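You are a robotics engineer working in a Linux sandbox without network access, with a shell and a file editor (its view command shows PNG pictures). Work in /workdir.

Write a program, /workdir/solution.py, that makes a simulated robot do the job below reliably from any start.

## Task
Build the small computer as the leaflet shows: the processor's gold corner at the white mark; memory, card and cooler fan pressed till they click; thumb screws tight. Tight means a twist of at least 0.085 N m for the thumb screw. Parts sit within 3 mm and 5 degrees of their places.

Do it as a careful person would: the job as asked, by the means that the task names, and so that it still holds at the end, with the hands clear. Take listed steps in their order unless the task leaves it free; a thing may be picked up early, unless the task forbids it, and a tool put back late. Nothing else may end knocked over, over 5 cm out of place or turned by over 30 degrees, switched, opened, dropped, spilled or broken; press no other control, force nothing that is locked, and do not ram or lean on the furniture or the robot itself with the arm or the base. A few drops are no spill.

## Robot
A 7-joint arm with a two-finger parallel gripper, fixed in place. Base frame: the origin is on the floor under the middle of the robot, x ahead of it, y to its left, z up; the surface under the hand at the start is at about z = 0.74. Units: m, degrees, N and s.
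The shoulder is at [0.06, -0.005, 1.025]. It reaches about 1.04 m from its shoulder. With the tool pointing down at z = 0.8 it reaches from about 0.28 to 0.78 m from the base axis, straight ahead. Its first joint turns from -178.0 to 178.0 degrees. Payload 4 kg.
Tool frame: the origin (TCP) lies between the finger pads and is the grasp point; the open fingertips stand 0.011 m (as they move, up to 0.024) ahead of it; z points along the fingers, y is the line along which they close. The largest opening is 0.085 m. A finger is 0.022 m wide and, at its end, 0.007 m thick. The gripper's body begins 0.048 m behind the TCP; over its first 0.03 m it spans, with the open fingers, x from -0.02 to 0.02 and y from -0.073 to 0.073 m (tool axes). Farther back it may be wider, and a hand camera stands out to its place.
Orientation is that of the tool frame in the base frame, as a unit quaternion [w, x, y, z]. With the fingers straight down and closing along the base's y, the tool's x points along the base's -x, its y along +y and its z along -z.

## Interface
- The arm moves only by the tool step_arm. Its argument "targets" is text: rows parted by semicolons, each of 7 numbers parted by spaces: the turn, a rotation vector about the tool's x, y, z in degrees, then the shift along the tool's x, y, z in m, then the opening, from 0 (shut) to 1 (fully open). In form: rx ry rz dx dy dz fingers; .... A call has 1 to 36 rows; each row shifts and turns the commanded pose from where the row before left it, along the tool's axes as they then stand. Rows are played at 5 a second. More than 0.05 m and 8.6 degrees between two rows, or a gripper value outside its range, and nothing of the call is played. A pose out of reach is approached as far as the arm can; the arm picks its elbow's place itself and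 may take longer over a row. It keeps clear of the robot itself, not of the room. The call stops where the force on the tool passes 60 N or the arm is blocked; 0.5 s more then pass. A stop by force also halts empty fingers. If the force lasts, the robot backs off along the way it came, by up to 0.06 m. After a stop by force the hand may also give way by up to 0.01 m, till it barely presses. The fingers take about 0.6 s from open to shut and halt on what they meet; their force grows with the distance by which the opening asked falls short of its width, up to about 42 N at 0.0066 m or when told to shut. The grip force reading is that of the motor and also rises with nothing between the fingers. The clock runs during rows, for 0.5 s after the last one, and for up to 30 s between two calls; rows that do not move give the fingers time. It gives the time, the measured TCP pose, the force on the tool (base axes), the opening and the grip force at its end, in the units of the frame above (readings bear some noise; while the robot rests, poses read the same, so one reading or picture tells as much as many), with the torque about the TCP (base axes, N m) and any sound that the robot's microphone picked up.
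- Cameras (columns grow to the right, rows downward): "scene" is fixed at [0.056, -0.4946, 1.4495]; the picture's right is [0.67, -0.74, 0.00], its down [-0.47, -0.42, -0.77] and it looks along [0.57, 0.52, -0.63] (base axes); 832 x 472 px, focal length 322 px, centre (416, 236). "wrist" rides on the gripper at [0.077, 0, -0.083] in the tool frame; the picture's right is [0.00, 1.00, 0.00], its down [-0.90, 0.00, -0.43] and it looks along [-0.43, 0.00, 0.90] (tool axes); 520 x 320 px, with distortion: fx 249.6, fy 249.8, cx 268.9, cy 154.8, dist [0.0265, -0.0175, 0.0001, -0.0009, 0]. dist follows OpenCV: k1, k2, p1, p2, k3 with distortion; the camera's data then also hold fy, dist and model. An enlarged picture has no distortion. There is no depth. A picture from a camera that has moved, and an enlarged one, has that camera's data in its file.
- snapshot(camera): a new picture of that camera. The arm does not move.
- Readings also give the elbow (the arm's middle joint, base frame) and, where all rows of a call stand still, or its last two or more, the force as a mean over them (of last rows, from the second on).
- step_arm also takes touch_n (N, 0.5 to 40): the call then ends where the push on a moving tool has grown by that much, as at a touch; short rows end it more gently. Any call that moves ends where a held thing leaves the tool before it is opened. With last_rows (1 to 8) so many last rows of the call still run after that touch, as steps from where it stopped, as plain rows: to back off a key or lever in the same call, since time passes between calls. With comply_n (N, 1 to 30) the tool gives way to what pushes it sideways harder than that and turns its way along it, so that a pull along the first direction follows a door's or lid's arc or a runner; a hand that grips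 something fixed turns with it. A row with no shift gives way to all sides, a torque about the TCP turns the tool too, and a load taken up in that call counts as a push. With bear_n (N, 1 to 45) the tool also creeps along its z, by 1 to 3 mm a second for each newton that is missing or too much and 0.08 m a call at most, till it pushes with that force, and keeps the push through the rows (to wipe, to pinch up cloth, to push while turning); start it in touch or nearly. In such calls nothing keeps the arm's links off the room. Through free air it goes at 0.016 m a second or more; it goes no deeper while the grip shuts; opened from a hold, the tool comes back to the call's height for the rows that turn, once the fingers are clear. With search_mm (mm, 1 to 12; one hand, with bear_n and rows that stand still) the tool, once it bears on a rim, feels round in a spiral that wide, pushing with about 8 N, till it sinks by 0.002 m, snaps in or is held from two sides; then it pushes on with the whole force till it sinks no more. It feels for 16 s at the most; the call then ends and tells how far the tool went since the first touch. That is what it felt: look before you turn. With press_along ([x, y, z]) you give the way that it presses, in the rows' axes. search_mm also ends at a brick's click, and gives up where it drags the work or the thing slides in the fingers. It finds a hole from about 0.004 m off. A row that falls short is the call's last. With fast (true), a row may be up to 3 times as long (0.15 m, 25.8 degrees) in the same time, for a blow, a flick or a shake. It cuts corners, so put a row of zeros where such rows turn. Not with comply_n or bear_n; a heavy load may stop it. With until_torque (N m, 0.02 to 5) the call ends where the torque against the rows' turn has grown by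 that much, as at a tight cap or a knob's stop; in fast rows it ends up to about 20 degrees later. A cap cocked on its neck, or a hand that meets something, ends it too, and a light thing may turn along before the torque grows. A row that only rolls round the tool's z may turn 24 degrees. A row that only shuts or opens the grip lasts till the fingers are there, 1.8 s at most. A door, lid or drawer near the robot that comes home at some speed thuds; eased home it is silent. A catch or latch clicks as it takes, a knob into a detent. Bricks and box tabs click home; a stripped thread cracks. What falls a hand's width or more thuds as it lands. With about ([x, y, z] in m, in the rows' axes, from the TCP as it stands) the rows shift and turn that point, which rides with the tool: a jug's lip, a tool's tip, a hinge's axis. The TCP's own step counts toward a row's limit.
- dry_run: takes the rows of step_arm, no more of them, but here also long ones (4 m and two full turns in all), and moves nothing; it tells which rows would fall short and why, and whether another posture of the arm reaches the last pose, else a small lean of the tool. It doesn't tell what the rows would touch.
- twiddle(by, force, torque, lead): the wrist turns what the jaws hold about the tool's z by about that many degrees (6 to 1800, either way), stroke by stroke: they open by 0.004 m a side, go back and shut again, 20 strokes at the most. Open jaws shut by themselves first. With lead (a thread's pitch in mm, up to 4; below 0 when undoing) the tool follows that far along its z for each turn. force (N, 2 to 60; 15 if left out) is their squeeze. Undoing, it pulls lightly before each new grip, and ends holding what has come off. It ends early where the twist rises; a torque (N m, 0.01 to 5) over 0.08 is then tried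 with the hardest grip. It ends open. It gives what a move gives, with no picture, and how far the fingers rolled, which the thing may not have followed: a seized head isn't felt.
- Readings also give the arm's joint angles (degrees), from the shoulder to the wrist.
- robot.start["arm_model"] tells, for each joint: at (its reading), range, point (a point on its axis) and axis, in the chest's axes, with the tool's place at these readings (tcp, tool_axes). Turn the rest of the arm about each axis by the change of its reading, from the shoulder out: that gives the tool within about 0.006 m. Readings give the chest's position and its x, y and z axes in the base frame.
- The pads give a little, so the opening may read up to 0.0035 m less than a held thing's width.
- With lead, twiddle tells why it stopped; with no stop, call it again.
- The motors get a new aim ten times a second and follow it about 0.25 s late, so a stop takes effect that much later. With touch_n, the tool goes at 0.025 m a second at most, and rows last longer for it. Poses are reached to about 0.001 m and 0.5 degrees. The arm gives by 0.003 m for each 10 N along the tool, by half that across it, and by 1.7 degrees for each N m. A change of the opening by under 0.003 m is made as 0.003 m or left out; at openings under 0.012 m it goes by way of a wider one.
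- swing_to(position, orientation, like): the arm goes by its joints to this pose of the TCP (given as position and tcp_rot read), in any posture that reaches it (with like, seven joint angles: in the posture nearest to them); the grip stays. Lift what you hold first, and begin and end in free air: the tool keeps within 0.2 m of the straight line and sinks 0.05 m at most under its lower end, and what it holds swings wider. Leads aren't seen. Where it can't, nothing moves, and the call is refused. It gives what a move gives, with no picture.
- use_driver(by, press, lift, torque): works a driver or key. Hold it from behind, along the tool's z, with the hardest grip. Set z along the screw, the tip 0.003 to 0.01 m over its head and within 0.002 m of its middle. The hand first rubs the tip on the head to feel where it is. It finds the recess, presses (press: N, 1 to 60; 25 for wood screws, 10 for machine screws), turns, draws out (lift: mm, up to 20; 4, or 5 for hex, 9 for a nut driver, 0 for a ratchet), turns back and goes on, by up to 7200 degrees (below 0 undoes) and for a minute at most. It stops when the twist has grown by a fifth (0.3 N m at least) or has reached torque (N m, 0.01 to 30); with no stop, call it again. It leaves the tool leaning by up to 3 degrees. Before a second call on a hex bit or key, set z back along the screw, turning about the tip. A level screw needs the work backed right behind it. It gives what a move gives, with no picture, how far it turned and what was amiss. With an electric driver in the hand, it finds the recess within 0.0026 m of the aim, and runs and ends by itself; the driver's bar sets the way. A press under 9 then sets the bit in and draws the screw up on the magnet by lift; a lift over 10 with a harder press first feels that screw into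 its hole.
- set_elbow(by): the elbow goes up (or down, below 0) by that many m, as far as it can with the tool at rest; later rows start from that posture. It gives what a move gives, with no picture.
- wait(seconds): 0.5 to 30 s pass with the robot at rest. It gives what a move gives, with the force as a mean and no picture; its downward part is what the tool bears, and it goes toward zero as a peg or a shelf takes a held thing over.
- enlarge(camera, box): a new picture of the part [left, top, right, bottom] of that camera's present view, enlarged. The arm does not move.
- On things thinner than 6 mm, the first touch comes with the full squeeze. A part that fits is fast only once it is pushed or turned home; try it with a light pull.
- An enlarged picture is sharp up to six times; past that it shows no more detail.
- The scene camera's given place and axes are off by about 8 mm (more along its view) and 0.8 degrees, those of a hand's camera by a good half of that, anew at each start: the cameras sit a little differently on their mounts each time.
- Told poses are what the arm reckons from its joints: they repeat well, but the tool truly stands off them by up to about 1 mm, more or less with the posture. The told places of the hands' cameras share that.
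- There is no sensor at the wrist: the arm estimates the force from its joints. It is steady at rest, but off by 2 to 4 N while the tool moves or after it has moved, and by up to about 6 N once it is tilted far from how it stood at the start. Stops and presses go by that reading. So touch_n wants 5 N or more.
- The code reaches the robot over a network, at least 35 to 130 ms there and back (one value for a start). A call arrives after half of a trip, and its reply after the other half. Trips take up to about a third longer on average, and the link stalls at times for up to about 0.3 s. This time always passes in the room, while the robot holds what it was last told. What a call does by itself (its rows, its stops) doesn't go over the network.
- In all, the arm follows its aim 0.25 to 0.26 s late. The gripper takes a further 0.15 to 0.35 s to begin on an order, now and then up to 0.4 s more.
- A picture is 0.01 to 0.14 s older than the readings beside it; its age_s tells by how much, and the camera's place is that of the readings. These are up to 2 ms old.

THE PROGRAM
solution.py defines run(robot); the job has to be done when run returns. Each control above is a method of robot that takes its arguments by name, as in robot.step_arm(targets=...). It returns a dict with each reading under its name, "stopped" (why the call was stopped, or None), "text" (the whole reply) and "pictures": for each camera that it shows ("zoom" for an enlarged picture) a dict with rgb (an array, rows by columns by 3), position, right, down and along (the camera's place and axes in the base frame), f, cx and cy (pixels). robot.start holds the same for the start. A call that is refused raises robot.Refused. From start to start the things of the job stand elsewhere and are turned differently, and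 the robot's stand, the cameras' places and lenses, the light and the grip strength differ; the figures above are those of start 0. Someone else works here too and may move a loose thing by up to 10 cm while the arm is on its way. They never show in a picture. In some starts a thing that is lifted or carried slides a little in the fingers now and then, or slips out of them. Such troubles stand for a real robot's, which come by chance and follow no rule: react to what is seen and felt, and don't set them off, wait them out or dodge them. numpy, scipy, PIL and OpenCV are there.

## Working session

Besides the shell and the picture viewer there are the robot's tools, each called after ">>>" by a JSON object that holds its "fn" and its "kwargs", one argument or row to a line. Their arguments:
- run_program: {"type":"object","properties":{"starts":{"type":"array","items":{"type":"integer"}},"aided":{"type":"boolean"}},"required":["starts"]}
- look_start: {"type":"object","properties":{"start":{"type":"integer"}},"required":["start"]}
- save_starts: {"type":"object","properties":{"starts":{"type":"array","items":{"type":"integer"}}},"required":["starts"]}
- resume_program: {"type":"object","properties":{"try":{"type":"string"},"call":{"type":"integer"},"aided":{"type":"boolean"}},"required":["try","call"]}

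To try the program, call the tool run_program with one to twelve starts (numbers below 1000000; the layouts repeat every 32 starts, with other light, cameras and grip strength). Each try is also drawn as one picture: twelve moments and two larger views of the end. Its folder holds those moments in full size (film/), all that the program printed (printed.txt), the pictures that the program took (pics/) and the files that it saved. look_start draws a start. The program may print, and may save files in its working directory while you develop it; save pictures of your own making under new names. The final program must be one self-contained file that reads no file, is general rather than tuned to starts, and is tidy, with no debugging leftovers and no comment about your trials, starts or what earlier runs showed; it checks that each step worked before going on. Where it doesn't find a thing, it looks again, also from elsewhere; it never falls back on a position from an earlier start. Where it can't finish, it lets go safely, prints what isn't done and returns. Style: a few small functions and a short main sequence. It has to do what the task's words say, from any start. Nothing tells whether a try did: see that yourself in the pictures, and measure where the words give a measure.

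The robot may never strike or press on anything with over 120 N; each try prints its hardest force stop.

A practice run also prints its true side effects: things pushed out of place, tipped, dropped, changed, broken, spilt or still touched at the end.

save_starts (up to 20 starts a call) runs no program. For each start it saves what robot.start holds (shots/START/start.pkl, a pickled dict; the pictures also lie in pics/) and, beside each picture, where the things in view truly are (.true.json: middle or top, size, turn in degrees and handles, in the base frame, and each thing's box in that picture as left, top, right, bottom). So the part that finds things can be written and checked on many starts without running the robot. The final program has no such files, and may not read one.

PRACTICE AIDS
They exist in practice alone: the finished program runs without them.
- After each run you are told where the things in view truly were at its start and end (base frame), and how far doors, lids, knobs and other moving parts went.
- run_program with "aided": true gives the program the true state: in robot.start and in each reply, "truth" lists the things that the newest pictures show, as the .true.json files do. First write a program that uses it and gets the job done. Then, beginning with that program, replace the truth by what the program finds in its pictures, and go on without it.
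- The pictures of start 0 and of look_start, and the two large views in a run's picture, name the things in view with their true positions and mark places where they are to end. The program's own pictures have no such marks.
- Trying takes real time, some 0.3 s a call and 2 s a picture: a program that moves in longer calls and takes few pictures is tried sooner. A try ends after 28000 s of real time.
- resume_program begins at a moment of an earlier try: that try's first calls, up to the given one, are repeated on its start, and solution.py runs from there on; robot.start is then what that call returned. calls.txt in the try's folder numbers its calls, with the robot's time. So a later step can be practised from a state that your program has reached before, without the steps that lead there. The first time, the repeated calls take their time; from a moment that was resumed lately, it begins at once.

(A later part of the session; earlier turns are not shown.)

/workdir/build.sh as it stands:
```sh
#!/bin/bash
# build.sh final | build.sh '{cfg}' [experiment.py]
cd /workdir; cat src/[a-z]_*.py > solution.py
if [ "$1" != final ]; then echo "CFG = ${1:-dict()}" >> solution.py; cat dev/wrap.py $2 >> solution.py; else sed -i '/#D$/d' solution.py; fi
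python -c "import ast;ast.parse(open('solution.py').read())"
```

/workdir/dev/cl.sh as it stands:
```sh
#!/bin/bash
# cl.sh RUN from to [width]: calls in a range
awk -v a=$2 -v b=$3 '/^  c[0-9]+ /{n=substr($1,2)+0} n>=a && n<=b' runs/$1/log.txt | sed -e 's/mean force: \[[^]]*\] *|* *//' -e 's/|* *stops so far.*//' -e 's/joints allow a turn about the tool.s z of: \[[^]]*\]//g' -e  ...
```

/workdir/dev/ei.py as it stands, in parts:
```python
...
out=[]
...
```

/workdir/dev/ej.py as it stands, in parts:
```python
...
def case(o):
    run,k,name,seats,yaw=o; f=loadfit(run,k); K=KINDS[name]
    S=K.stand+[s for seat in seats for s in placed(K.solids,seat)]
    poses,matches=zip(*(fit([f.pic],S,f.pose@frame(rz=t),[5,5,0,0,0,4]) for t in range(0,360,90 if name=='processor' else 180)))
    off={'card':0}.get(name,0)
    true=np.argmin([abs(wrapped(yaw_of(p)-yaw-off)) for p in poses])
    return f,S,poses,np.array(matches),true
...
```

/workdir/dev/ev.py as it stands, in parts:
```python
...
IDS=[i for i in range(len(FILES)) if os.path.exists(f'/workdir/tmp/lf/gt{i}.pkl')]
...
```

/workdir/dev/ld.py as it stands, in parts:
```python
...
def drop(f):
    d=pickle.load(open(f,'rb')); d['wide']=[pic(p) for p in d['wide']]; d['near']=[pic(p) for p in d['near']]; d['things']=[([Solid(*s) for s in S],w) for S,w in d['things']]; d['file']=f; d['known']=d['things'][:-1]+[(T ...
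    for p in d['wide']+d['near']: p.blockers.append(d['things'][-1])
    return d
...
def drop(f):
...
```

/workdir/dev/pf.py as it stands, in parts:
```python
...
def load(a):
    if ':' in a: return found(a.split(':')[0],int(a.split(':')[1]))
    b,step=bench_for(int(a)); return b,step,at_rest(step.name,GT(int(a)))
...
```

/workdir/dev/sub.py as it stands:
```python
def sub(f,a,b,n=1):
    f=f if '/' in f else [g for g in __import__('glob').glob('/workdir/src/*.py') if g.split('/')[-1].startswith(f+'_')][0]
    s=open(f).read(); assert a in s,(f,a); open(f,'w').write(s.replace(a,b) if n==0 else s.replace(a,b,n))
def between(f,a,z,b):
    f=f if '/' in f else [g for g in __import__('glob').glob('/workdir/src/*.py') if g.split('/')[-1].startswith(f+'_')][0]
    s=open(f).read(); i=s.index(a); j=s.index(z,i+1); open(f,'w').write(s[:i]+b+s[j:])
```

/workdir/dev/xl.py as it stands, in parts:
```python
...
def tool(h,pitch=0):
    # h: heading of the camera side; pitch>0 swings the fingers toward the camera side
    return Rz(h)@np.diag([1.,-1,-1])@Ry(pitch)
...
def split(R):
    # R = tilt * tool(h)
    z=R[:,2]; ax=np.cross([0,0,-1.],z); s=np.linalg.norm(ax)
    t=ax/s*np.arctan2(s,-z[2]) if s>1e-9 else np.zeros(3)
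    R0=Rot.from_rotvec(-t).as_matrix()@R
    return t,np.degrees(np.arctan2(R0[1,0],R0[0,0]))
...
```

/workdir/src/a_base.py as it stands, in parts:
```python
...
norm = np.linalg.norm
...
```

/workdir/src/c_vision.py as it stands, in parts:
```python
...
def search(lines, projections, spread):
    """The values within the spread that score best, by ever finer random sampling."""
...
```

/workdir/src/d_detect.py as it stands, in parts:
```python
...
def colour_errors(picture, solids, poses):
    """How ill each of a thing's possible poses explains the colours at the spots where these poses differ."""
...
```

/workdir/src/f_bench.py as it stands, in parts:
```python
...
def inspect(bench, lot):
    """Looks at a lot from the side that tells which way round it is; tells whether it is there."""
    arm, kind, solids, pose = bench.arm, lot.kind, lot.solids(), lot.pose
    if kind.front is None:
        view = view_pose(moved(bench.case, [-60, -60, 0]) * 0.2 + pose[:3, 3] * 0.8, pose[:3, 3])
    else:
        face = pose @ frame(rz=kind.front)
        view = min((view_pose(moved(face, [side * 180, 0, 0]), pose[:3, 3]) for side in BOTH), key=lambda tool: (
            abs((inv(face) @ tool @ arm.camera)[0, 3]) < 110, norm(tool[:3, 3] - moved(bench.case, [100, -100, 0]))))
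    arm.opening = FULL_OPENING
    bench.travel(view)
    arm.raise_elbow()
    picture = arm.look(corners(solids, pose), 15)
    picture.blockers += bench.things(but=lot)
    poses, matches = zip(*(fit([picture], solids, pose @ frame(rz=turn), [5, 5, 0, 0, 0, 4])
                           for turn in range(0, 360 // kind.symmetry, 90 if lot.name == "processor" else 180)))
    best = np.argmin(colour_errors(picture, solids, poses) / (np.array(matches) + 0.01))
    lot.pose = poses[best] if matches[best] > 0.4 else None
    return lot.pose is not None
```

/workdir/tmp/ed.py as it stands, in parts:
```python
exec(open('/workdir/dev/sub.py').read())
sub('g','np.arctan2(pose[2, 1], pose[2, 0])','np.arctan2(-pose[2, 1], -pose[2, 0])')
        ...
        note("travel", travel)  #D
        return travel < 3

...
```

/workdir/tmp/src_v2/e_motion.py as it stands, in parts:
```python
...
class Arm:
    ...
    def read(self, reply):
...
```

View /workdir/tmp/a.png

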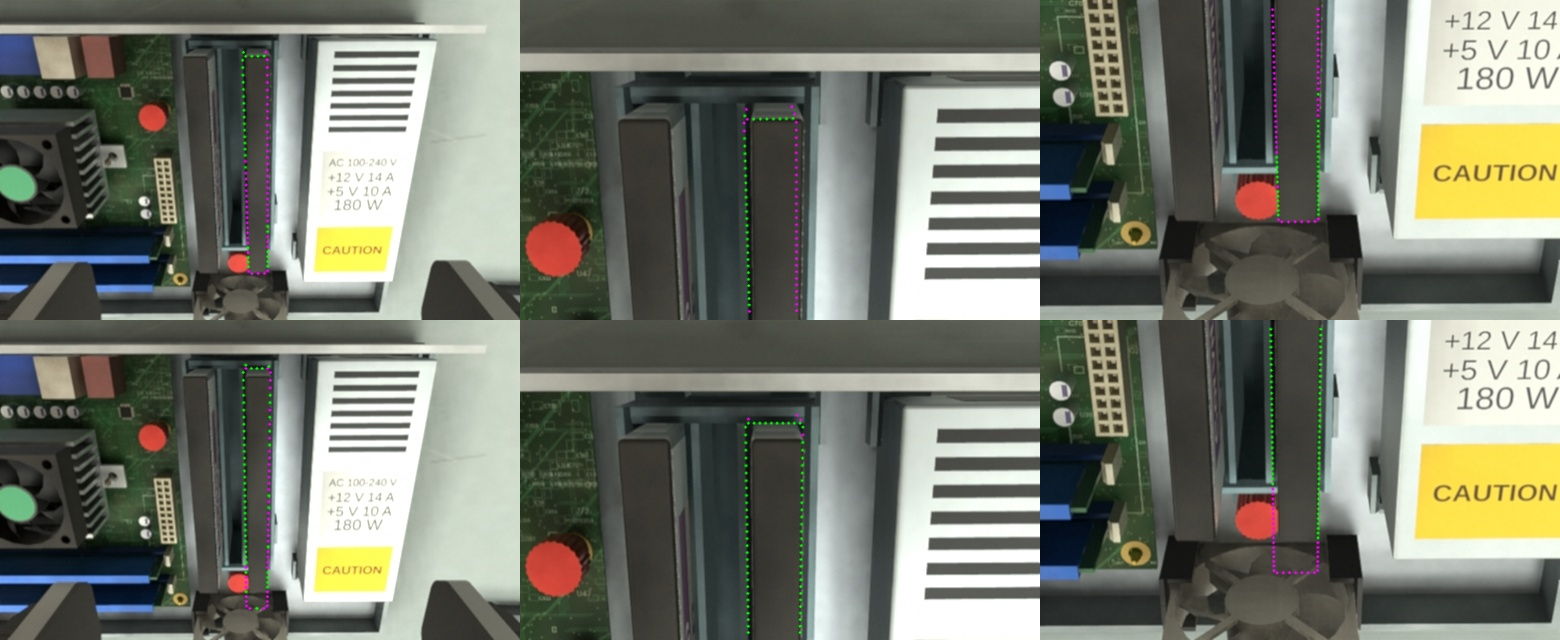

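```bash
cd /workdir && python - <<'E'
exec(open('/workdir/dev/ev.py').read().split('def one')[0])
print([(i,drop(FILES[i])['name'][:6]) for i in IDS if drop(FILES[i])['name'] in ('cage','case fan')])
E
```

```text
[(5, 'cage'), (15, 'cage'), (17, 'case f'), (29, 'cage'), (30, 'case f'), (42, 'cage'), (44, 'case f'), (56, 'cage'), (58, 'case f'), (70, 'cage'), (72, 'case f'), (84, 'cage'), (86, 'case f')]
```

```bash
cd /workdir && ALL=1 OMP_NUM_THREADS=1 python dev/ev2.py 5 15 29 42 56 70 84 17 30 44 58 72 86 2>&1 | sed 's/  */ /g' | cut -c1-230
```

```text
5 cage err 0.1 m 0.59 sc 2.15 | e [ 0. 87.] miss [ 0. 383.] m [0.59 0.5 ]
15 cage err 0.2 m 0.83 sc 1.96 | e [0.] miss [0.] m [0.83]
29 cage err 0.0 m 0.62 sc 2.07 | e [ 0. 87.] miss [ 0. 496.] m [0.62 0.51]
42 cage err 0.1 m 0.62 sc 2.04 | e [ 0. 87.] miss [ 0. 556.] m [0.62 0.54]
56 cage err 0.0 m 0.76 sc 2.35 | e [ 0. 87.] miss [ 0. 482.] m [0.76 0.59]
70 cage err 0.1 m 0.71 sc 2.18 | e [ 0. 87.] miss [ 0. 224.] m [0.71 0.62]
84 cage err 0.0 m 0.74 sc 1.97 | e [ 0. 87.] miss [ 0. 598.] m [0.74 0.58]
17 case f err 0.0 m 0.91 sc 2.23 | e [ 0. 0. 0. 36. 36. 36. 0. 36.] miss [ 0. 0. 0. 122. 122. 122. 0. 122.] m [0.91 0.91 0.91 0.74 0.74 0.74 0.91 0.74]
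30 case f err 0.0 m 0.76 sc 2.25 | e [36. 36. 0. 36. 0. 0. 36. 0.] miss [43. 45. 1. 44. 0. 0. 43. 0.] m [0.63 0.62 0.75 0.63 0.76 0.76 0.63 0.76]
44 case f err 0.0 m 0.84 sc 2.21 | e [ 0. 0. 0. 0. 36. 36.] miss [ 0. 0. 0. 0. 352. 352.] m [0.84 0.84 0.85 0.84 0.73 0.73]
58 case f err 0.0 m 0.90 sc 2.61 | e [0. 0. 0. 0.] miss [0. 0. 0. 0.] m [0.91 0.9 0.91 0.91]
72 case f err 0.0 m 0.72 sc 2.11 | e [ 0. 0. 0. 0. 36. 36. 36. 36.] miss [ 0. 0. 0. 0. 133. 133. 133. 133.] m [0.72 0.72 0.71 0.72 0.61 0.6 0.6 0.61]
86 case f err 0.0 m 0.80 sc 2.17 | e [0. 0. 0. 0.] miss [0. 0. 0. 0.] m [0.83 0.8 0.8 0.8 ]
ok<1.5 13 ok<3 13 of 13 t 21.7 min sc [1.96 1.97 2.04 2.07 2.11 2.15 2.17 2.18] min m [0.59 0.62 0.62 0.71 0.72 0.74 0.76 0.76]
share [(86, 'cas', np.float64(0.17), np.float64(0.8)), (17, 'cas', np.float64(0.18), np.float64(0.91)), (72, 'cas', np.float64(0.18), np.float64(0.72)), (30, 'cas', np.float64(0.2), np.float64(0.76)), (44, 'cas', np.float64(0.21),
```

```bash
cd /workdir && ls runs/031_start7 | tr '\n' ' '; ls runs/031_start7/pics | wc -l; ls runs/031_start7/pics | head -5; ls runs/031_start7/film; du -sh runs; df -h . | tail -1; tail -5 runs/031_start7/calls.txt | cut -c1-200; cat runs/031_start7/printed.txt | head; grep -c twiddle runs/031_start7/calls.txt; grep twiddle runs/031_start7/calls.txt | cut -c1-250
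```

```text
calls.txt film film.png find01.pkl find02.pkl fits found01.jpg found02.jpg log.txt lost01.pkl lost02.pkl pics printed.txt solution.py state00.pkl state01.pkl state02.pkl state03.pkl state04.pkl state05.pkl state06.pkl state07.pkl state08.pkl state09.pkl state10.pkl state11.pkl state12.pkl state13.pkl state14.pkl state15.pkl truth.pkl 400
000_scene.json
000_scene.png
000_wrist.json
000_wrist.png
005_zoom.json
00_0s.png
01_40s.png
02_78s.png
03_116s.png
04_148s.png
05_218s.png
06_415s.png
07_676s.png
08_846s.png
09_1164s.png
10_1400s.png
11_1599s.png
11G	runs
/dev/vda        252G   13G   69G  16% /
582 1594.7 s enlarge
583 1596.4 s enlarge
584 1596.5 s enlarge
585 1596.5 s enlarge
586 1599.4 s step_arm
9
122 283.5 s twiddle
123 353.9 s twiddle
124 392.9 s twiddle
155 500.7 s twiddle
156 570.6 s twiddle
157 609.4 s twiddle
492 1329.2 s twiddle
493 1399.7 s twiddle
494 1438.0 s twiddle
```

View /workdir/runs/031_start11/film.png

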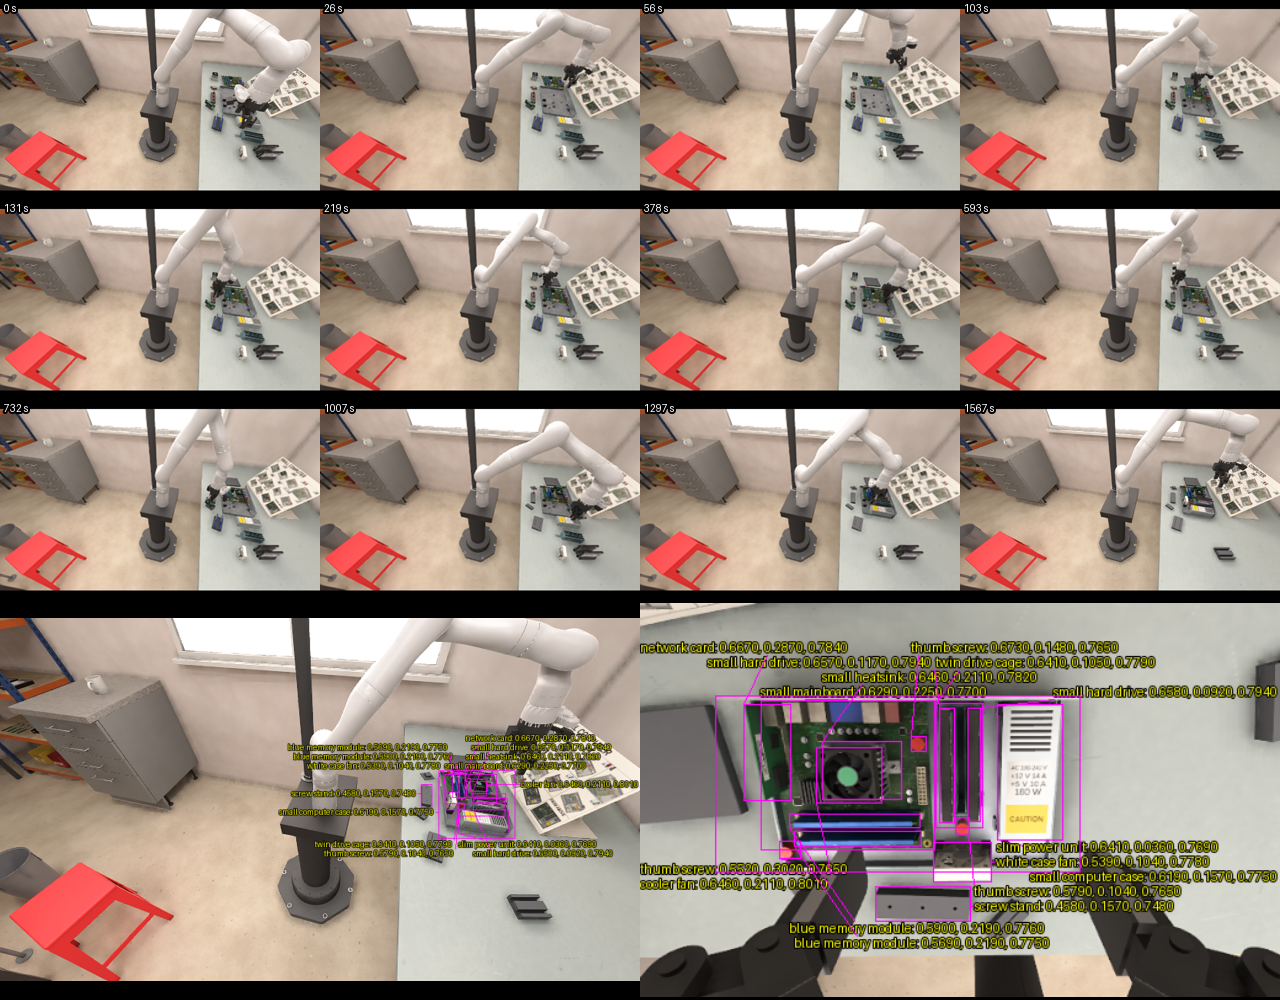

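```bash
cd /workdir && cat > dev/ck.py <<'E'
# ck.py RUNPREFIX...: end state of aided runs against the leaflet
import pickle,glob,sys,re,numpy as np
W={'small mainboard':([(-68,9.5,770)],360),'new processor':([(-54,27.5,763)],360),'small heatsink':([(-54,27.5,782)],180),'cooler fan':([(-54,27.5,801)],90),'network card':([(-129.5,47.5,784)],360),
'blue memory module':([(-62,-28.5,775),(-62,-50.5,775)],360),'slim power unit':([(121,22,769)],360),'twin drive cage':([(53,22,779)],360),'white case fan':([(53,-80,778)],360),'small hard drive':([(40.5,38,794),(65.5,38,794)],360),
'thumb screw':([(-145,-67.5,765),(9,53.5,765),(53,-40,765)],1)}
for d in sorted(g for a in sys.argv[1:] for g in glob.glob('/workdir/runs/%s*'%a)):
    T=pickle.load(open(d+'/truth.pkl','rb')); L=[t for n in sorted(T) for t in T[n]]; case=[t for t in L if t['name']=='small computer case'][-1]
    a=np.radians(case['yaw']); R=np.array([[np.cos(a),np.sin(a),0],[-np.sin(a),np.cos(a),0],[0,0,1]]); bad=[]; worst=0
    for name,(spots,sym) in W.items():
        for s in spots:
            c=[(R@(1000*(np.array(t['centre'])-[*case['centre'][:2],0]))-s,t) for t in L if t['name']==name]; c=[x for x in c if np.linalg.norm(x[0])<11]
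            if not c: bad.append(name+' MISSING'); continue
            e,t=c[-1]; y=(t['yaw']-case['yaw']+sym/2)%sym-sym/2; worst=max(worst,np.linalg.norm(e))
            if np.linalg.norm(e)>2.5 or abs(y)>3 or t['tilt']>2: bad.append('%s %s yaw %d tilt %d'%(name,e.round(1),y,t['tilt']))
    log=open(d+'/log.txt').read(); steps=re.split('== step ',log)[1:]
    print(d.split('/')[-1],'OK' if not bad else bad,'worst %.1f'%worst,'snaps',[s.split()[0] for s in steps if re.search('heard[^|]*(snap|click)',s)],'tight',[s.split()[0] for s in steps if 'torque asked' in s],'sounds',set(re.findall(r'heard: *([a-z ,]*)',log))-{'snap','snap '},'slips',log.count('TROUBLE Slipped'))
E
python dev/ck.py 028 031 | tr -d "',"|cut -c1-260
```

```text
028_start0 OK worst 1.8 snaps [5 6 7 8] tight [1 2 11] sounds set() slips 1
028_start1 [blue memory module [-0.2  0.2  1. ] yaw 0 tilt 3 white case fan [0.7 0.8 0. ] yaw -180 tilt 0] worst 1.8 snaps [5 6 7 8] tight [1 2 11] sounds set() slips 0
028_start10 [white case fan [-0.7 -0.6  0. ] yaw -180 tilt 0] worst 1.8 snaps [5 6 7 8] tight [1 2 11] sounds set() slips 1
028_start12 OK worst 1.0 snaps [5 6 7 8] tight [1 2 11] sounds set() slips 1
028_start2 [white case fan [0.  1.5 0. ] yaw -180 tilt 0] worst 1.9 snaps [5 6 7 8] tight [1 2 11] sounds set() slips 0
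028_start4 [white case fan [-0.7  0.8  0. ] yaw -180 tilt 0] worst 1.8 snaps [5 6 7 8] tight [1 2 11] sounds set() slips 0
028_start7 [blue memory module [-1.6 -1.2  6. ] yaw 0 tilt 11 small hard drive MISSING thumb screw [-1.4  1.1  8. ] yaw 0 tilt 0] worst 8.2 snaps [5 6 8] tight [1 2] sounds {thud } slips 7
028_start9 [white case fan [-0.7 -0.6  0. ] yaw 75 tilt 90] worst 1.0 snaps [5 6 7 8] tight [1 2 11] sounds {thud } slips 3
031_start11 [white case fan [0. 0. 0.] yaw -180 tilt 0] worst 1.1 snaps [5 6 7 8] tight [1 2 11] sounds set() slips 1
031_start13 [white case fan [-1. -0.  0.] yaw -180 tilt 0] worst 1.5 snaps [5 6 7 8] tight [1 2 11] sounds set() slips 0
031_start14 OK worst 1.5 snaps [5 6 7 8] tight [1 2 11] sounds set() slips 0
031_start16 OK worst 1.0 snaps [5 6 7 8] tight [1 2 11] sounds set() slips 0
031_start17 OK worst 1.7 snaps [5 6 7 8] tight [1 2 11] sounds set() slips 1
031_start18 [blue memory module [-0.2  0.2  1. ] yaw 0 tilt 3 white case fan [-0.7 -0.6  0. ] yaw -180 tilt 0] worst 1.9 snaps [5 6 7 8] tight [1 2 11] sounds set() slips 0
031_start3 OK worst 1.4 snaps [5 6 7 8] tight [1 2 11] sounds set() slips 2
031_start7 OK worst 1.8 snaps [5 6 7 8] tight [1 2 11] sounds set() slips 1
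```

```bash
cd /workdir && python - <<'E'
import pickle,glob,numpy as np
for d in sorted(glob.glob('runs/028*')+glob.glob('runs/031*')):
    T=pickle.load(open(d+'/truth.pkl','rb')); out=[]
    for name,z in (('blue memory module',.778),('network card',.787)):
        seq={}
        for n in sorted(T):
            for t in T[n]:
                if t['name']==name and z-.006<t['centre'][2]<z:
                    key=next((k for k in seq if np.hypot(k[0]-t['centre'][0],k[1]-t['centre'][1])<.005),tuple(t['centre'][:2])); s=seq.setdefault(key,[])
                    if not s or s[-1]!=(t['tilt'],round(1000*(t['foot_top_z'][1]-t['foot_top_z'][0]))): s.append((t['tilt'],round(1000*(t['foot_top_z'][1]-t['foot_top_z'][0]))))
        out.append(list(seq.values()))
    print(d[5:],str(out).replace(', ',','))
E
dev/cl.sh 031_start18 285 335 150 | grep -v -e "fit#" -e "go<" | head -60
```

```text
028_start0 [[[(1,31),(2,31),(1,31)],[(1,31),(2,31),(1,31)]],[[(0,49),(0,48),(1,48),(1,49),(0,48),(6,55),(5,55),(5,54),(6,55),(7,56),(5,53),(5,52),(0,48)]]]
028_start1 [[[(2,31),(3,31),(4,31),(3,31)],[(0,31)]],[[(0,49),(0,48),(1,50),(0,49),(6,55),(5,54),(3,51),(0,48)]]]
028_start10 [[[(0,31),(1,31)],[(1,31),(0,31)]],[[(0,49),(0,48),(0,49),(1,49),(1,50),(2,50),(0,48),(6,55),(5,54),(6,56),(6,55),(4,53),(4,54),(4,53),(4,52),(1,48),(0,48)]]]
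028_start12 [[[(1,31),(0,31)],[(2,31),(1,31)]],[[(2,51),(2,50),(1,50),(2,51),(6,55),(5,55),(6,55),(6,56),(3,52),(3,51),(1,48),(0,48)]]]
028_start2 [[[(0,31),(1,31)],[(1,31),(2,31),(1,31)]],[[(1,49),(1,50),(2,50),(2,51),(1,49),(6,55),(4,53),(4,54),(3,54),(3,51),(0,48)]]]
028_start4 [[[(0,31),(2,31),(1,31),(0,31)],[(0,31),(1,31),(0,31)]],[[(0,49),(0,48),(1,48),(1,49),(1,50),(0,48),(6,55),(5,55),(5,56),(5,55),(4,54),(3,52),(1,50),(0,48)]]]
028_start7 [[[(0,31),(1,32),(1,31),(0,31),(1,32),(0,31),(1,31)],[(93,23),(92,23),(1,31),(3,31),(2,31)]],[[(0,48),(0,49),(1,49),(1,50),(0,48),(6,55),(5,55),(4,54),(3,51),(1,48),(0,48)]]]
028_start9 [[[(0,31),(1,31),(0,31)],[(90,25)],[(0,31)]],[[(0,48),(1,49),(1,50),(0,48)]]]
031_start11 [[[(2,31),(3,31),(2,31)],[(1,31)]],[[(0,48),(0,49),(1,49),(1,50),(0,48),(1,49),(0,48),(6,55),(5,54),(6,55),(5,54),(2,51),(5,54),(3,52),(3,51),(4,52),(0,48)]]]
031_start13 [[[(0,31),(3,31),(2,31)],[(1,31)]],[[(0,48),(0,49),(1,48),(1,50),(0,48)]]]
031_start14 [[[(1,31),(2,31),(1,31),(0,31)],[(1,31),(0,31)]],[[(0,49),(0,48),(1,48),(1,49),(1,50),(0,49),(1,49),(0,49),(6,55),(6,56),(7,56),(6,56),(5,55),(4,53),(4,52),(1,49),(0,48)]]]
031_start16 [[[(1,31),(0,31)],[(1,31),(0,31)]],[[(0,48),(0,49),(1,49),(1,50),(0,48)]]]
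031_start17 [[[(1,31),(2,31),(1,31)],[(1,31),(0,31)]],[[(0,48),(0,49),(1,49),(1,50),(0,48),(1,48),(0,48),(6,55),(5,54),(6,55),(5,54),(3,52),(5,53),(4,52),(0,48)]]]
031_start18 [[[(1,31),(2,31),(3,31),(2,31),(3,31)],[(0,31)]],[[(0,48),(1,49),(0,48),(6,55),(6,56),(6,55),(6,56),(7,56),(6,56),(4,53),(5,52),(1,48),(0,48)]]]
031_start3 [[[(1,31),(0,31)],[(1,31),(0,31)]],[[(0,48),(1,49),(1,50),(0,48),(1,49),(0,49),(6,55),(5,55),(6,54),(4,53),(4,52),(3,51),(0,48)]]]
031_start7 [[[(1,31),(0,31),(1,31),(0,31)],[(2,31),(3,31),(2,31)]],[[(4,54),(3,53),(3,52),(2,52),(2,51),(2,50),(4,53),(3,53),(4,54),(4,53),(6,55),(5,55),(6,55),(6,56),(5,54),(4,54),(4,53),(4,52),(3,51),(1,48),(0,48)]]]
 c285 823s shift<is_caught<has_entered 5 [333.8 431.4 806.6] F [1.1 2.1 3.1] w 4.9 g 44.1 
travel 0.99
 c286 825s grip<release 3 [333.8 431.4 806.6] F [0.4 0.3 -1.2] w 12.8 g 0.1 
 c293 838s shift<press_from_above 13 t6 [334.5 431.8 820.4] F [-0.7 1.5 0.5] w 0.0 g 38.3 STOP stopped in row 8: TOUCH
top [ 0.72 0.27 -4.82 0.3 -0.12 -0.06]
 c294 839s shift<press<press_from_above 6 [333.8 431.4 820.6] F [-0.2 0.7 3.5] w 0.0 g 38.0 
 p [-0.05 0.06 5.02] [-0.79 -0.16 3.31]
 c295 841s shift<press<press_from_above 6 [333.9 431.4 820.6] F [-0.5 0.6 8.5] w 0.0 g 37.4 
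 p [ 0.12 -0.04 5.02] [-1.07 -0.04 8.16]
 c296 843s shift<press<press_from_above 6 [334.2 431.7 820.6] F [-0.4 0.2 14.7] w 0.0 g 36.3 
 p [ 0.6 -0.12 5.02] [-1.42 -0.31 14.53]
 c297 845s shift<press<press_from_above 7 [334.3 431.3 819.7] F [-0.2 -0.5 19.3] w 0.0 g 37.1 
 p [ 0.38 -0.4 4.12] [-1.73 -0.84 19.2 ]
 c298 847s shift<press<press_from_above 7 [334.9 431.6 818.9] F [1.1 -1.1 24.0] w 0.0 g 37.1 
 p [ 1.11 -0.79 3.32] [-1.55 -2.21 23.79]
 c299 849s shift<press<press_from_above 7 [333.5 430.8 814.7] F [-0.4 -0.5 23.9] w 0.0 g 37.3 | heard: snap
 p [-0.25 -0.03 -0.88] [-2. -0.68 23.67]
 c300 851s shift<press<press_from_above 7 [332.8 430.2 815.2] F [0.8 0.1 2.3] w 0.0 g 38.2 
top [-1.61 0.19 0.38 0.21 0.09 0.05] True
 c301 853s shift<press_from_above 7 [332.6 430.5 840.1] F [-0.9 0.2 -1.7] w 0.0 g 37.5 
result [-0.09 -1.21 0. 0. 0. 0.15] 0.56 askew [-0.09 -0.91 0.62 0.16 0.77 -0.19] 0.6
== step 8 memory after call 306
 colour_errors [0.07 0.48]
 plan mainboard hold [ 0. 0. 44.95] [ 0. 0 -1.] lean 0 0 [ 5. 11. 0. 17.] cost 11
felt [-0.22 -0.16 -0.36 0.03 0.11 -0.06]
 c314 875s grip<take 3 [515.1 155.3 790.1] F [-0.6 0.8 0.5] w 4.9 g 43.9 
 c315 877s shift<take 8 [515.2 155.5 815.4] F [0.4 0.6 -1.0] w 4.9 g 43.9 
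held [-0.13 -0.04 0. 0 0. -0.19] 0.69
 c322 888s shift<lower<insert 16 t7 [319.1 416.9 813.9] F [-0.7 -0.1 1.1] w 4.9 g 43.9 STOP stopped in row 9: TOUCH
depth [-0.19 1.01 8.79 -0.15 0.17 0. ]
 c323 890s shift<press<has_entered 6 [319. 416.8 813.6] F [-0.6 0.7 4.7] w 4.9 g 43.6 
 p [0.97 0. 8.49] [-0.19 -0.09 5.79]
 c324 892s shift<press<has_entered 6 [318.6 416.6 812.9] F [-0.6 1.1 8.0] w 4.9 g 44.0 
 p [0.79 0.18 7.79] [0.12 0.06 9.16]
 c325 894s shift<press<has_entered 7 [318.3 416.3 810.4] F [-0.5 0.7 10.0] w 4.9 g 43.8 
 p [0.37 0.28 5.29] [-0.11 -0.16 11.32]
 c326 896s shift<press<has_entered 7 [318.2 416. 809.8] F [-0.7 0.3 16.3] w 4.9 g 43.4 
 p [0.24 0.23 4.69] [-0.72 -0.26 17.6 ]
 c327 898s shift<press<has_entered 7 [318. 416.1 809.4] F [-2.0 -0.1 23.7] w 4.9 g 44.0 
 p [0.24 0.37 4.29] [-1.7 0.63 24.93]
 c328 900s shift<press<has_entered 5 [318.1 416. 809. ] F [-1.6 0.3 25.1] w 4.9 g 44.0 
 p [0.4 0.17 3.9 ] [-1.11 0.56 26.43]
 c329 901s shift<press<has_entered 5 [318.1 416. 808.9] F [-2.0 -0.9 29.5] w 4.9 g 44.1 
 p [0.39 0.26 3.8 ] [-2.39 0.2 30.67]
 c330 903s shift<press<has_entered 7 [318. 415.9 804.8] F [1.3 2.4 -6.3] w 4.9 g 44.0 | heard: snap
then [-0.35 -0.51 -0.31 -0.19 0.28 0. ]
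 c331 905s grip<release 3 [318. 415.9 804.7] F [-0.2 0.2 -1.2] w 12.8 g 0.0 
result [ 0.06 -0.26 0 0 0 0.13] 0.79 askew [ 0.27 -0.48 3.12 -0.64 0.06 0.12] 0.83
== step 9 power unit after call 337
```

```bash
cd /workdir && python - <<'E'
import pickle,glob,re,numpy as np
for d in sorted(glob.glob('runs/028*')+glob.glob('runs/031*')):
    T=pickle.load(open(d+'/truth.pkl','rb')); log=open(d+'/log.txt').read(); out=[]
    case=[t for n in sorted(T) for t in T[n] if t['name']=='small computer case'][-1]; a=np.radians(case['yaw']); R=np.array([[np.cos(a),np.sin(a)],[-np.sin(a),np.cos(a)]])
    for k,y in ((7,-28.5),(8,-50.5)):
        s=log.split('== step %d '%k)[1].split('== step')[0]; m=re.search(r'  c(\d+) \d+s (\S+).*heard: snap',s)
        if not m: continue
        n0=int(m.group(1)); seq=[]
        for n in sorted(T):
            for t in T[n]:
                if t['name']=='blue memory module' and n>=n0-1 and np.linalg.norm(R@(1000*(np.array(t['centre'][:2])-case['centre'][:2]))-[-62,y])<6:
                    if not seq or seq[-1][1]!=t['tilt']: seq.append((n-n0,t['tilt']))
        r=re.findall(r'result \[([^]]*)\]',s)[-1].split()
        out.append('%s %s dy %s'%('TOP' if 'above' in m.group(2) else 'grip',str(seq).replace(', ',','),r[1]))
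    print(d[5:],' | '.join(out))
E
```

```text
028_start0 TOP [(-1,3),(0,1),(1,2),(36,1)] dy -1.13 | TOP [(-1,6),(0,1),(1,2),(87,1)] dy -0.77
028_start1 TOP [(-1,0),(0,2),(1,3),(2,4),(23,3)] dy -1.31 | grip [(-1,0)] dy -0.17
028_start10 TOP [(-1,0),(1,1)] dy -0.09 | TOP [(-1,0),(0,1),(1,0)] dy 0.03
028_start12 grip [(-1,1),(1,0)] dy 0.04 | TOP [(-1,1),(0,2),(105,1)] dy -0.74
028_start2 TOP [(-1,1),(0,0),(1,1)] dy -0.09 | TOP [(-1,0),(0,1),(1,2),(102,1)] dy -0.67
028_start4 TOP [(-1,7),(0,0),(1,2),(2,1),(39,0)] dy -0.31 | TOP [(-1,3),(0,0),(1,1),(93,0)] dy -0.18
028_start7 TOP [(-1,2),(0,1),(1,3),(213,2)] dy -1.5
028_start9 TOP [(-1,1),(0,0),(1,1),(579,0)] dy -0.1 | grip [(-1,0)] dy -0.12
031_start11 TOP [(-1,2),(1,3),(24,2)] dy -1.13 | TOP [(-1,1)] dy -0.48
031_start13 TOP [(-1,1),(0,0),(1,3),(19,2)] dy -1. | TOP [(-1,1)] dy -0.66
031_start14 TOP [(-1,1),(1,2),(24,1),(37,0)] dy -1.1 | TOP [(-1,0),(0,1),(79,0)] dy -0.5
031_start16 grip [(-1,1),(117,0)] dy -0.12 | grip [(-1,1),(87,0)] dy -0.46
031_start17 TOP [(-1,4),(0,1),(1,2),(116,1)] dy -0.89 | grip [(-1,1),(1,0)] dy -0.09
031_start18 TOP [(-1,2),(0,1),(1,2),(2,3),(21,2),(32,3)] dy -1.21 | grip [(-1,0)] dy -0.26
031_start3 TOP [(-1,1),(33,0)] dy -0.6 | grip [(-1,1),(1,0)] dy -0.19
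031_start7 grip [(-1,1),(1,0),(2,1),(31,0)] dy -0.13 | TOP [(-1,0),(0,2),(1,3),(26,2)] dy -0.81
```

```bash
cd /workdir && python - <<'E'
import glob,re,numpy as np
out=[]
for d in sorted(glob.glob('runs/028*')+glob.glob('runs/031*')):
    L=[l for l in open(d+'/log.txt') if re.match(r'  c\d',l)]
    for i,l in enumerate(L):
        if 'heard: snap' in l and 'press<' in l and 'press<' in L[i+1]:
            P=[np.array(re.search(r'\[([^]]*)\] F \[([^]]*)\]',x).group(1).split(),float) for x in (l,L[i+1])]; F=float(re.search(r'F \[([^]]*)\]',l).group(1).split(',')[2])
            u=P[0][:2]-[60,0]; u/=np.linalg.norm(u); out.append(('T' if 'above' in l else 'g',round(F),round(float((P[1]-P[0])[:2]@u),1),round(float((P[1]-P[0])[:2]@[-u[1],u[0]]),1)))
print(' '.join('%s%d:%.1f/%.1f'%o for o in sorted(out)))
E
```

```text
T18:-0.2/0.3 T20:-0.8/0.7 T21:-0.3/0.0 T22:-0.5/0.2 T23:-0.9/0.2 T23:-0.8/0.1 T23:-0.1/0.0 T24:-0.9/0.3 T25:-0.9/-0.1 T25:0.1/-0.0 T27:0.0/0.0 T27:0.1/-0.2 T28:0.4/-0.2 T30:-1.0/0.1 T31:-0.4/-0.0 T31:0.3/-0.0 T31:0.4/-0.1 T32:-0.6/0.1 T32:-0.4/-0.3 T32:-0.3/0.0 T32:0.3/0.4 T33:0.2/0.7 T33:0.3/-0.1 T33:0.4/0.1 T34:-0.2/0.2 T34:0.3/0.6 T34:0.4/0.0 T35:0.2/0.7 T36:-0.3/-0.0 T36:0.7/-0.0 T37:1.2/0.4 T38:0.0/0.1 T40:-0.2/0.1 T42:0.5/-0.0 T45:-0.6/0.1 g17:0.0/0.1 g17:0.1/-0.1 g19:0.2/0.0 g20:0.2/-0.1 g20:0.3/-0.1 g20:0.3/-0.1 g20:0.4/-0.0 g20:0.6/-0.1 g21:0.2/0.1 g21:0.3/-0.1 g21:0.4/-0.1 g23:0.2/0.0 g23:0.3/-0.0 g24:0.6/-0.0 g26:-0.9/0.2 g26:0.1/-0.0 g26:0.4/-0.1 g26:0.5/-0.1 g28:-0.6/0.3 g28:0.2/-0.2 g29:0.2/0.0 g29:0.3/0.1 g29:0.6/0.1
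```

```bash
cd /workdir && python - <<'E'
import glob,re,numpy as np,pickle
out=[]
for d in sorted(glob.glob('runs/028*')+glob.glob('runs/031*')):
    log=open(d+'/log.txt').read(); Y=pickle.load(open(d+'/state07.pkl','rb'))['bench']['case'][:3,1]
    for k in (7,8):
        s=log.split('== step %d '%k)[1].split('== step')[0]; L=[l for l in s.split('\n') if re.match(r'  c\d',l)]
        for i,l in enumerate(L):
            if 'heard: snap' in l and 'above' in l:
                P=[np.array(re.search(r'\[([^]]*)\] F \[',x).group(1).split(),float)@Y for x in L[i-1:i+2]]
                out.append((float(re.findall(r'result \[([^]]*)\]',s)[-1].split()[1]),P[1]-P[0],P[2]-P[1]))
print(' '.join('%.1f(%.1f,%.1f)'%o for o in sorted(out)))
E
```

```text
-1.5(-1.0,-0.8) -1.3(-1.6,-0.2) -1.2(-1.6,-0.9) -1.1(-2.4,0.0) -1.1(-1.3,-0.5) -1.1(-1.1,-0.2) -1.0(-0.3,-0.9) -0.9(-1.1,-0.1) -0.8(-1.3,-0.8) -0.8(-3.7,-0.3) -0.7(-1.3,0.7) -0.7(-0.5,-0.3) -0.7(-1.0,0.0) -0.6(-0.7,0.4) -0.5(-0.6,0.4) -0.5(-0.6,0.1) -0.3(-4.3,-0.6) -0.2(-2.1,0.0) -0.1(0.1,-1.0) -0.1(-1.0,-0.8) -0.1(-0.5,-0.6) 0.0(-1.4,0.1)
```

```bash
cd /workdir && python - <<'E'
exec(open('/workdir/dev/sub.py').read())
sub('f',"best = np.argmin(colour_errors(picture, solids, poses) / (np.array(matches) + 0.01))","best = np.argmax(25 * np.array(matches) - np.log(colour_errors(picture, solids, poses)))")
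sub('e',"return travel < 3","return travel < 3.8")
E
grep -n "twiddle" runs/031_start16/log.txt | head -3 | cut -c1-900; grep -n "== step [123] " runs/031_start16/log.txt runs/031_start13/log.txt; cat dev/e10.py
```

```text
127:  c89 212s twiddle 1 {'by': 1800, 'force': 15, 'torque': 0.1, 'lead': 1.0} [317.5 462.7 798.9] F [0.0, -0.2, 0.1] M [-0.07, 0.09, -0.1] w 21.3 g 0.0 j3,7 [39.2, -168.3]  mean force: [-0.01, -0.32, 0.21] | fingers rolled: 930.0 | strokes: 6
128:  c90 282s twiddle 1 {'by': 1800, 'force': 15, 'torque': 0.1, 'lead': 1.0} [317.6 462.3 797. ] F [-0.8, 0.3, 0.0] M [-0.12, 0.11, 0.04] w 21.3 g 0.0 j3,7 [38.7, -168.3]  mean force: [-0.86, 0.2, 0.0] | fingers rolled: 900.0 | strokes: 6
129:  c91 320s twiddle 1 {'by': 1800, 'force': 15, 'torque': 0.1, 'lead': 1.0} [317.7 462.1 796.4] F [0.2, 0.5, 1.1] M [-0.13, 0.17, -0.08] w 20.4 g 0.1 j3,7 [20.2, -108.0] STOP the twist at the wrist rose to the torque asked for mean force: [0.68, 0.43, 1.21] | fingers rolled: 322.0 | strokes: 4 | stopped: the twist at the wrist rose to the torque asked for
runs/031_start16/log.txt:100:== step 1 thumb screw after call 68 cpu 32
runs/031_start16/log.txt:137:== step 2 thumb screw after call 98 cpu 37
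runs/031_start16/log.txt:174:== step 3 processor after call 128 cpu 41
runs/031_start13/log.txt:99:== step 1 thumb screw after call 67 cpu 32
runs/031_start13/log.txt:139:== step 2 thumb screw after call 100 cpu 37
runs/031_start13/log.txt:176:== step 3 processor after call 130 cpu 42
def insert(bench, step):
    arm = bench.arm
    bench.travel(raised(bench.goal(step) @ inv(bench.held), step.entry + 20), rest=4); measure_held(bench); measure_host(bench, step, arm.tool @ bench.held); goal = bench.goal(step)
    for off in ((0, 0), (2.2, 0), (0, 0), (0, 2.2), (0, 0), (-2.2, 0), (0, -1.6), (4, 4), (0, 0)):
        arm.move(frame(*off, step.entry + 3) @ goal @ inv(bench.held), pace=12.0)
        arm.shift([0, 0, -14], 1.2, rest=2, touch_n=7); h = offsets(inv(goal) @ arm.tool @ bench.held)[:3]; y = arm.tool[:3, 1]; o = []
        for a in (2, 3):
            arm.shift(a * y, 1.5, rest=3); f, p = arm.force, arm.tool[:3, 3]
            arm.shift(-2 * a * y, 1.5, rest=3); o += [(arm.force - f) @ y, (p - arm.tool[:3, 3]) @ y]
            arm.shift(a * y, 1.5, rest=2)
        print(off, h.round(1), 'dF, dp', np.round(o, 1), 'h %.1f' % offsets(inv(goal) @ arm.tool @ bench.held)[2])
        arm.shift([0, 0, 12], 4.0)
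    raise SystemError
```

```bash
cd /workdir && cat > dev/e11.py <<'E'
def tighten(bench, slide):
    arm = bench.arm
    def yaw():
        r = arm.robot.snapshot(camera='wrist'); c = [t for t in r.get('truth') or [] if t['name'] == 'thumb screw' and norm(1000 * np.array(t['centre'][:2]) - arm.tool[:2, 3]) < 9]
        return c and (c[0]['yaw'], c[0]['centre'][2])
    for tq in (0.04, 0.07, 0.1, 0.1, 0.12, 0.14, 0.17, 0.2, 0.25, 0.3, 0.4, 0.6):
        for _ in range(6 if tq < 0.05 else 1):
            r = arm.robot.twiddle(by=1800 if tq < 0.05 else 120, force=15, torque=tq, lead=1.0); arm.read(r)
            if r['stopped']: break
        print(tq, r.get('fingers rolled'), r.get('strokes'), str(r['stopped'])[-30:], r.get('heard'), yaw())
    raise SystemError
E
./build.sh 'dict()' dev/e11.py
```

```text
(no output)
```

>>> {"fn": "run_program", "kwargs": {
  "starts": [16,13],
  "aided": true
}}

```text
start 16: the program ran to its end; ended at 513 s after 114 calls; force stops 0; side effects: none; picture: runs/032_start16/film.png
truly, at the start (base frame, m): small mainboard middle [0.252, 0.663, 0.768], turned -40.0 degrees; new processor middle [0.233, 0.362, 0.756], turned -50.0 degrees; small heatsink middle [0.188, 0.493, 0.757], turned 157.0 degrees; slim power unit middle [0.701, 0.283, 0.761], turned -41.0 degrees; twin drive cage middle [0.651, 0.049, 0.763], turned 131.0 degrees; small hard drive middle [0.829, 0.25, 0.78], turned -56.0 degrees; small hard drive middle [0.848, 0.222, 0.78], turned -56.0 degrees; white case fan middle [0.824, 0.086, 0.77], turned -113.0 degrees; thumb screw middle [0.304, 0.327, 0.763], turned -63.0 degrees; thumb screw middle [0.323, 0.29, 0.763], turned -63.0 degrees; thumb screw middle [0.343, 0.252,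 0.763], turned -63.0 degrees; cooler fan middle [0.055, 0.578, 0.747], turned 21.0 degrees; blue memory module middle [0.584, 0.151, 0.76], turned -23.0 degrees; blue memory module middle [0.597, 0.18, 0.76], turned -23.0 degrees; network card middle [0.429, 0.182, 0.769], turned -65.0 degrees; processor rest middle [0.233, 0.362, 0.747], turned -50.0 degrees
truly, at the end (base frame, m): small mainboard middle [0.427, 0.462, 0.77], turned -45.0 degrees; new processor middle [0.233, 0.362, 0.756], turned -50.0 degrees; small heatsink middle [0.188, 0.493, 0.757], turned 157.0 degrees; slim power unit middle [0.701, 0.283, 0.761], turned -41.0 degrees; twin drive cage middle [0.651, 0.049, 0.763], turned 131.0 degrees; small hard drive middle [0.829, 0.25, 0.78], turned -56.0 degrees; small hard drive middle [0.848, 0.222, 0.78], turned -56.0 degrees; white case fan middle [0.824, 0.086, 0.77], turned -113.0 degrees; thumb screw middle [0.323, 0.29, 0.763], turned -63.0 degrees; thumb screw middle [0.318, 0.462, 0.765], turned -73.0 degrees; cooler fan middle [0.055, 0.578, 0.747], turned 21.0 degrees; blue memory module middle [0.584, 0.151, 0.76], turned -23.0 degrees; blue memory module middle [0.597, 0.18, 0.76], turned -23.0 degrees; network card middle [0.429, 0.182, 0.769], turned -65.0 degrees; processor rest middle [0.233, 0.362, 0.747], turned -50.0 degrees; small computer case middle [0.468, 0.407, 0.775], turned -45.0 degrees
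0.04 502.0 5 t rose to the torque asked for None (-7.0, 0.765)
0.07 2.0 2 t rose to the torque asked for None (-14.0, 0.765)
0.1 2.0 2 t rose to the torque asked for None (-20.0, 0.765)
0.1 1.0 2 t rose to the torque asked for None (-22.0, 0.765)
0.12 2.0 2 t rose to the torque asked for None (-25.0, 0.765)
0.14 2.0 2 t rose to the torque asked for None (-32.0, 0.765)
0.17 2.0 2 t rose to the torque asked for None (-38.0, 0.765)
0.2 2.0 2 t rose to the torque asked for None (-43.0, 0.765)
0.25 120.0 2 None None (-54.0, 0.765)
0.3 120.0 2 None None (-61.0, 0.765)
0.4 120.0 5 None None (-70.0, 0.765)
0.6 120.0 2 None None (-73.0, 0.765)
EXC SystemError() step 2

start 13: the program ran to its end; ended at 513 s after 118 calls; force stops 0; side effects: none; picture: runs/032_start13/film.png
truly, at the start (base frame, m): small mainboard middle [0.566, 0.285, 0.768], turned -114.0 degrees; new processor middle [0.372, 0.139, 0.756], turned -100.0 degrees; small heatsink middle [0.3, 0.216, 0.757], turned -178.0 degrees; slim power unit middle [0.51, -0.263, 0.761], turned 87.0 degrees; twin drive cage middle [0.453, -0.435, 0.763], turned 125.0 degrees; small hard drive middle [0.636, -0.341, 0.78], turned -66.0 degrees; small hard drive middle [0.65, -0.372, 0.78], turned -66.0 degrees; white case fan middle [0.792, -0.393, 0.77], turned -72.0 degrees; thumb screw middle [0.331, 0.013, 0.763], turned -105.0 degrees; thumb screw middle [0.32, -0.028, 0.763], turned -105.0 degrees; thumb screw middle [0.309, -0.068, 0.763], turned -105.0 degrees; cooler fan middle [0.384, 0.353, 0.747], turned -75.0 degrees; blue memory module middle [0.365, -0.29, 0.76], turned -102.0 degrees; blue memory module middle [0.396, -0.297, 0.76], turned -102.0 degrees; network card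 middle [0.34, -0.145, 0.769], turned -85.0 degrees; processor rest middle [0.372, 0.139, 0.747], turned -100.0 degrees
truly, at the end (base frame, m): small mainboard middle [0.528, 0.025, 0.77], turned -90.0 degrees; new processor middle [0.372, 0.139, 0.756], turned -100.0 degrees; small heatsink middle [0.3, 0.216, 0.757], turned -178.0 degrees; slim power unit middle [0.51, -0.263, 0.761], turned 87.0 degrees; twin drive cage middle [0.453, -0.435, 0.763], turned 125.0 degrees; small hard drive middle [0.636, -0.341, 0.78], turned -66.0 degrees; small hard drive middle [0.65, -0.372, 0.78], turned -66.0 degrees; white case fan middle [0.792, -0.393, 0.77], turned -72.0 degrees; thumb screw middle [0.331, 0.013, 0.763], turned -105.0 degrees; thumb screw middle [0.32, -0.028, 0.763], turned -105.0 degrees; thumb screw middle [0.452, 0.102, 0.765], turned -139.0 degrees; cooler fan middle [0.384, 0.353, 0.747], turned -75.0 degrees; blue memory module middle [0.365, -0.29, 0.76], turned -102.0 degrees; blue memory module middle [0.396, -0.297, 0.76], turned -102.0 degrees; network card middle [0.34, -0.145, 0.769], turned -85.0 degrees; processor rest middle [0.372, 0.139, 0.747], turned -100.0 degrees
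0.04 691.0 6 t rose to the torque asked for None (-79.0, 0.765)
0.07 2.0 2 t rose to the torque asked for None (-88.0, 0.765)
0.1 11.0 2 t rose to the torque asked for None (-103.0, 0.765)
0.1 0.0 2 t rose to the torque asked for None (-103.0, 0.765)
0.12 1.0 2 t rose to the torque asked for None (-103.0, 0.765)
0.14 2.0 2 t rose to the torque asked for None (-109.0, 0.765)
0.17 1.0 2 t rose to the torque asked for None (-116.0, 0.765)
0.2 2.0 2 t rose to the torque asked for None (-120.0, 0.765)
0.25 120.0 3 None None (-128.0, 0.765)
0.3 120.0 2 None None (-132.0, 0.765)
0.4 120.0 2 None None (-136.0, 0.765)
0.6 120.0 2 None None (-139.0, 0.765)
EXC SystemError() step 2
```

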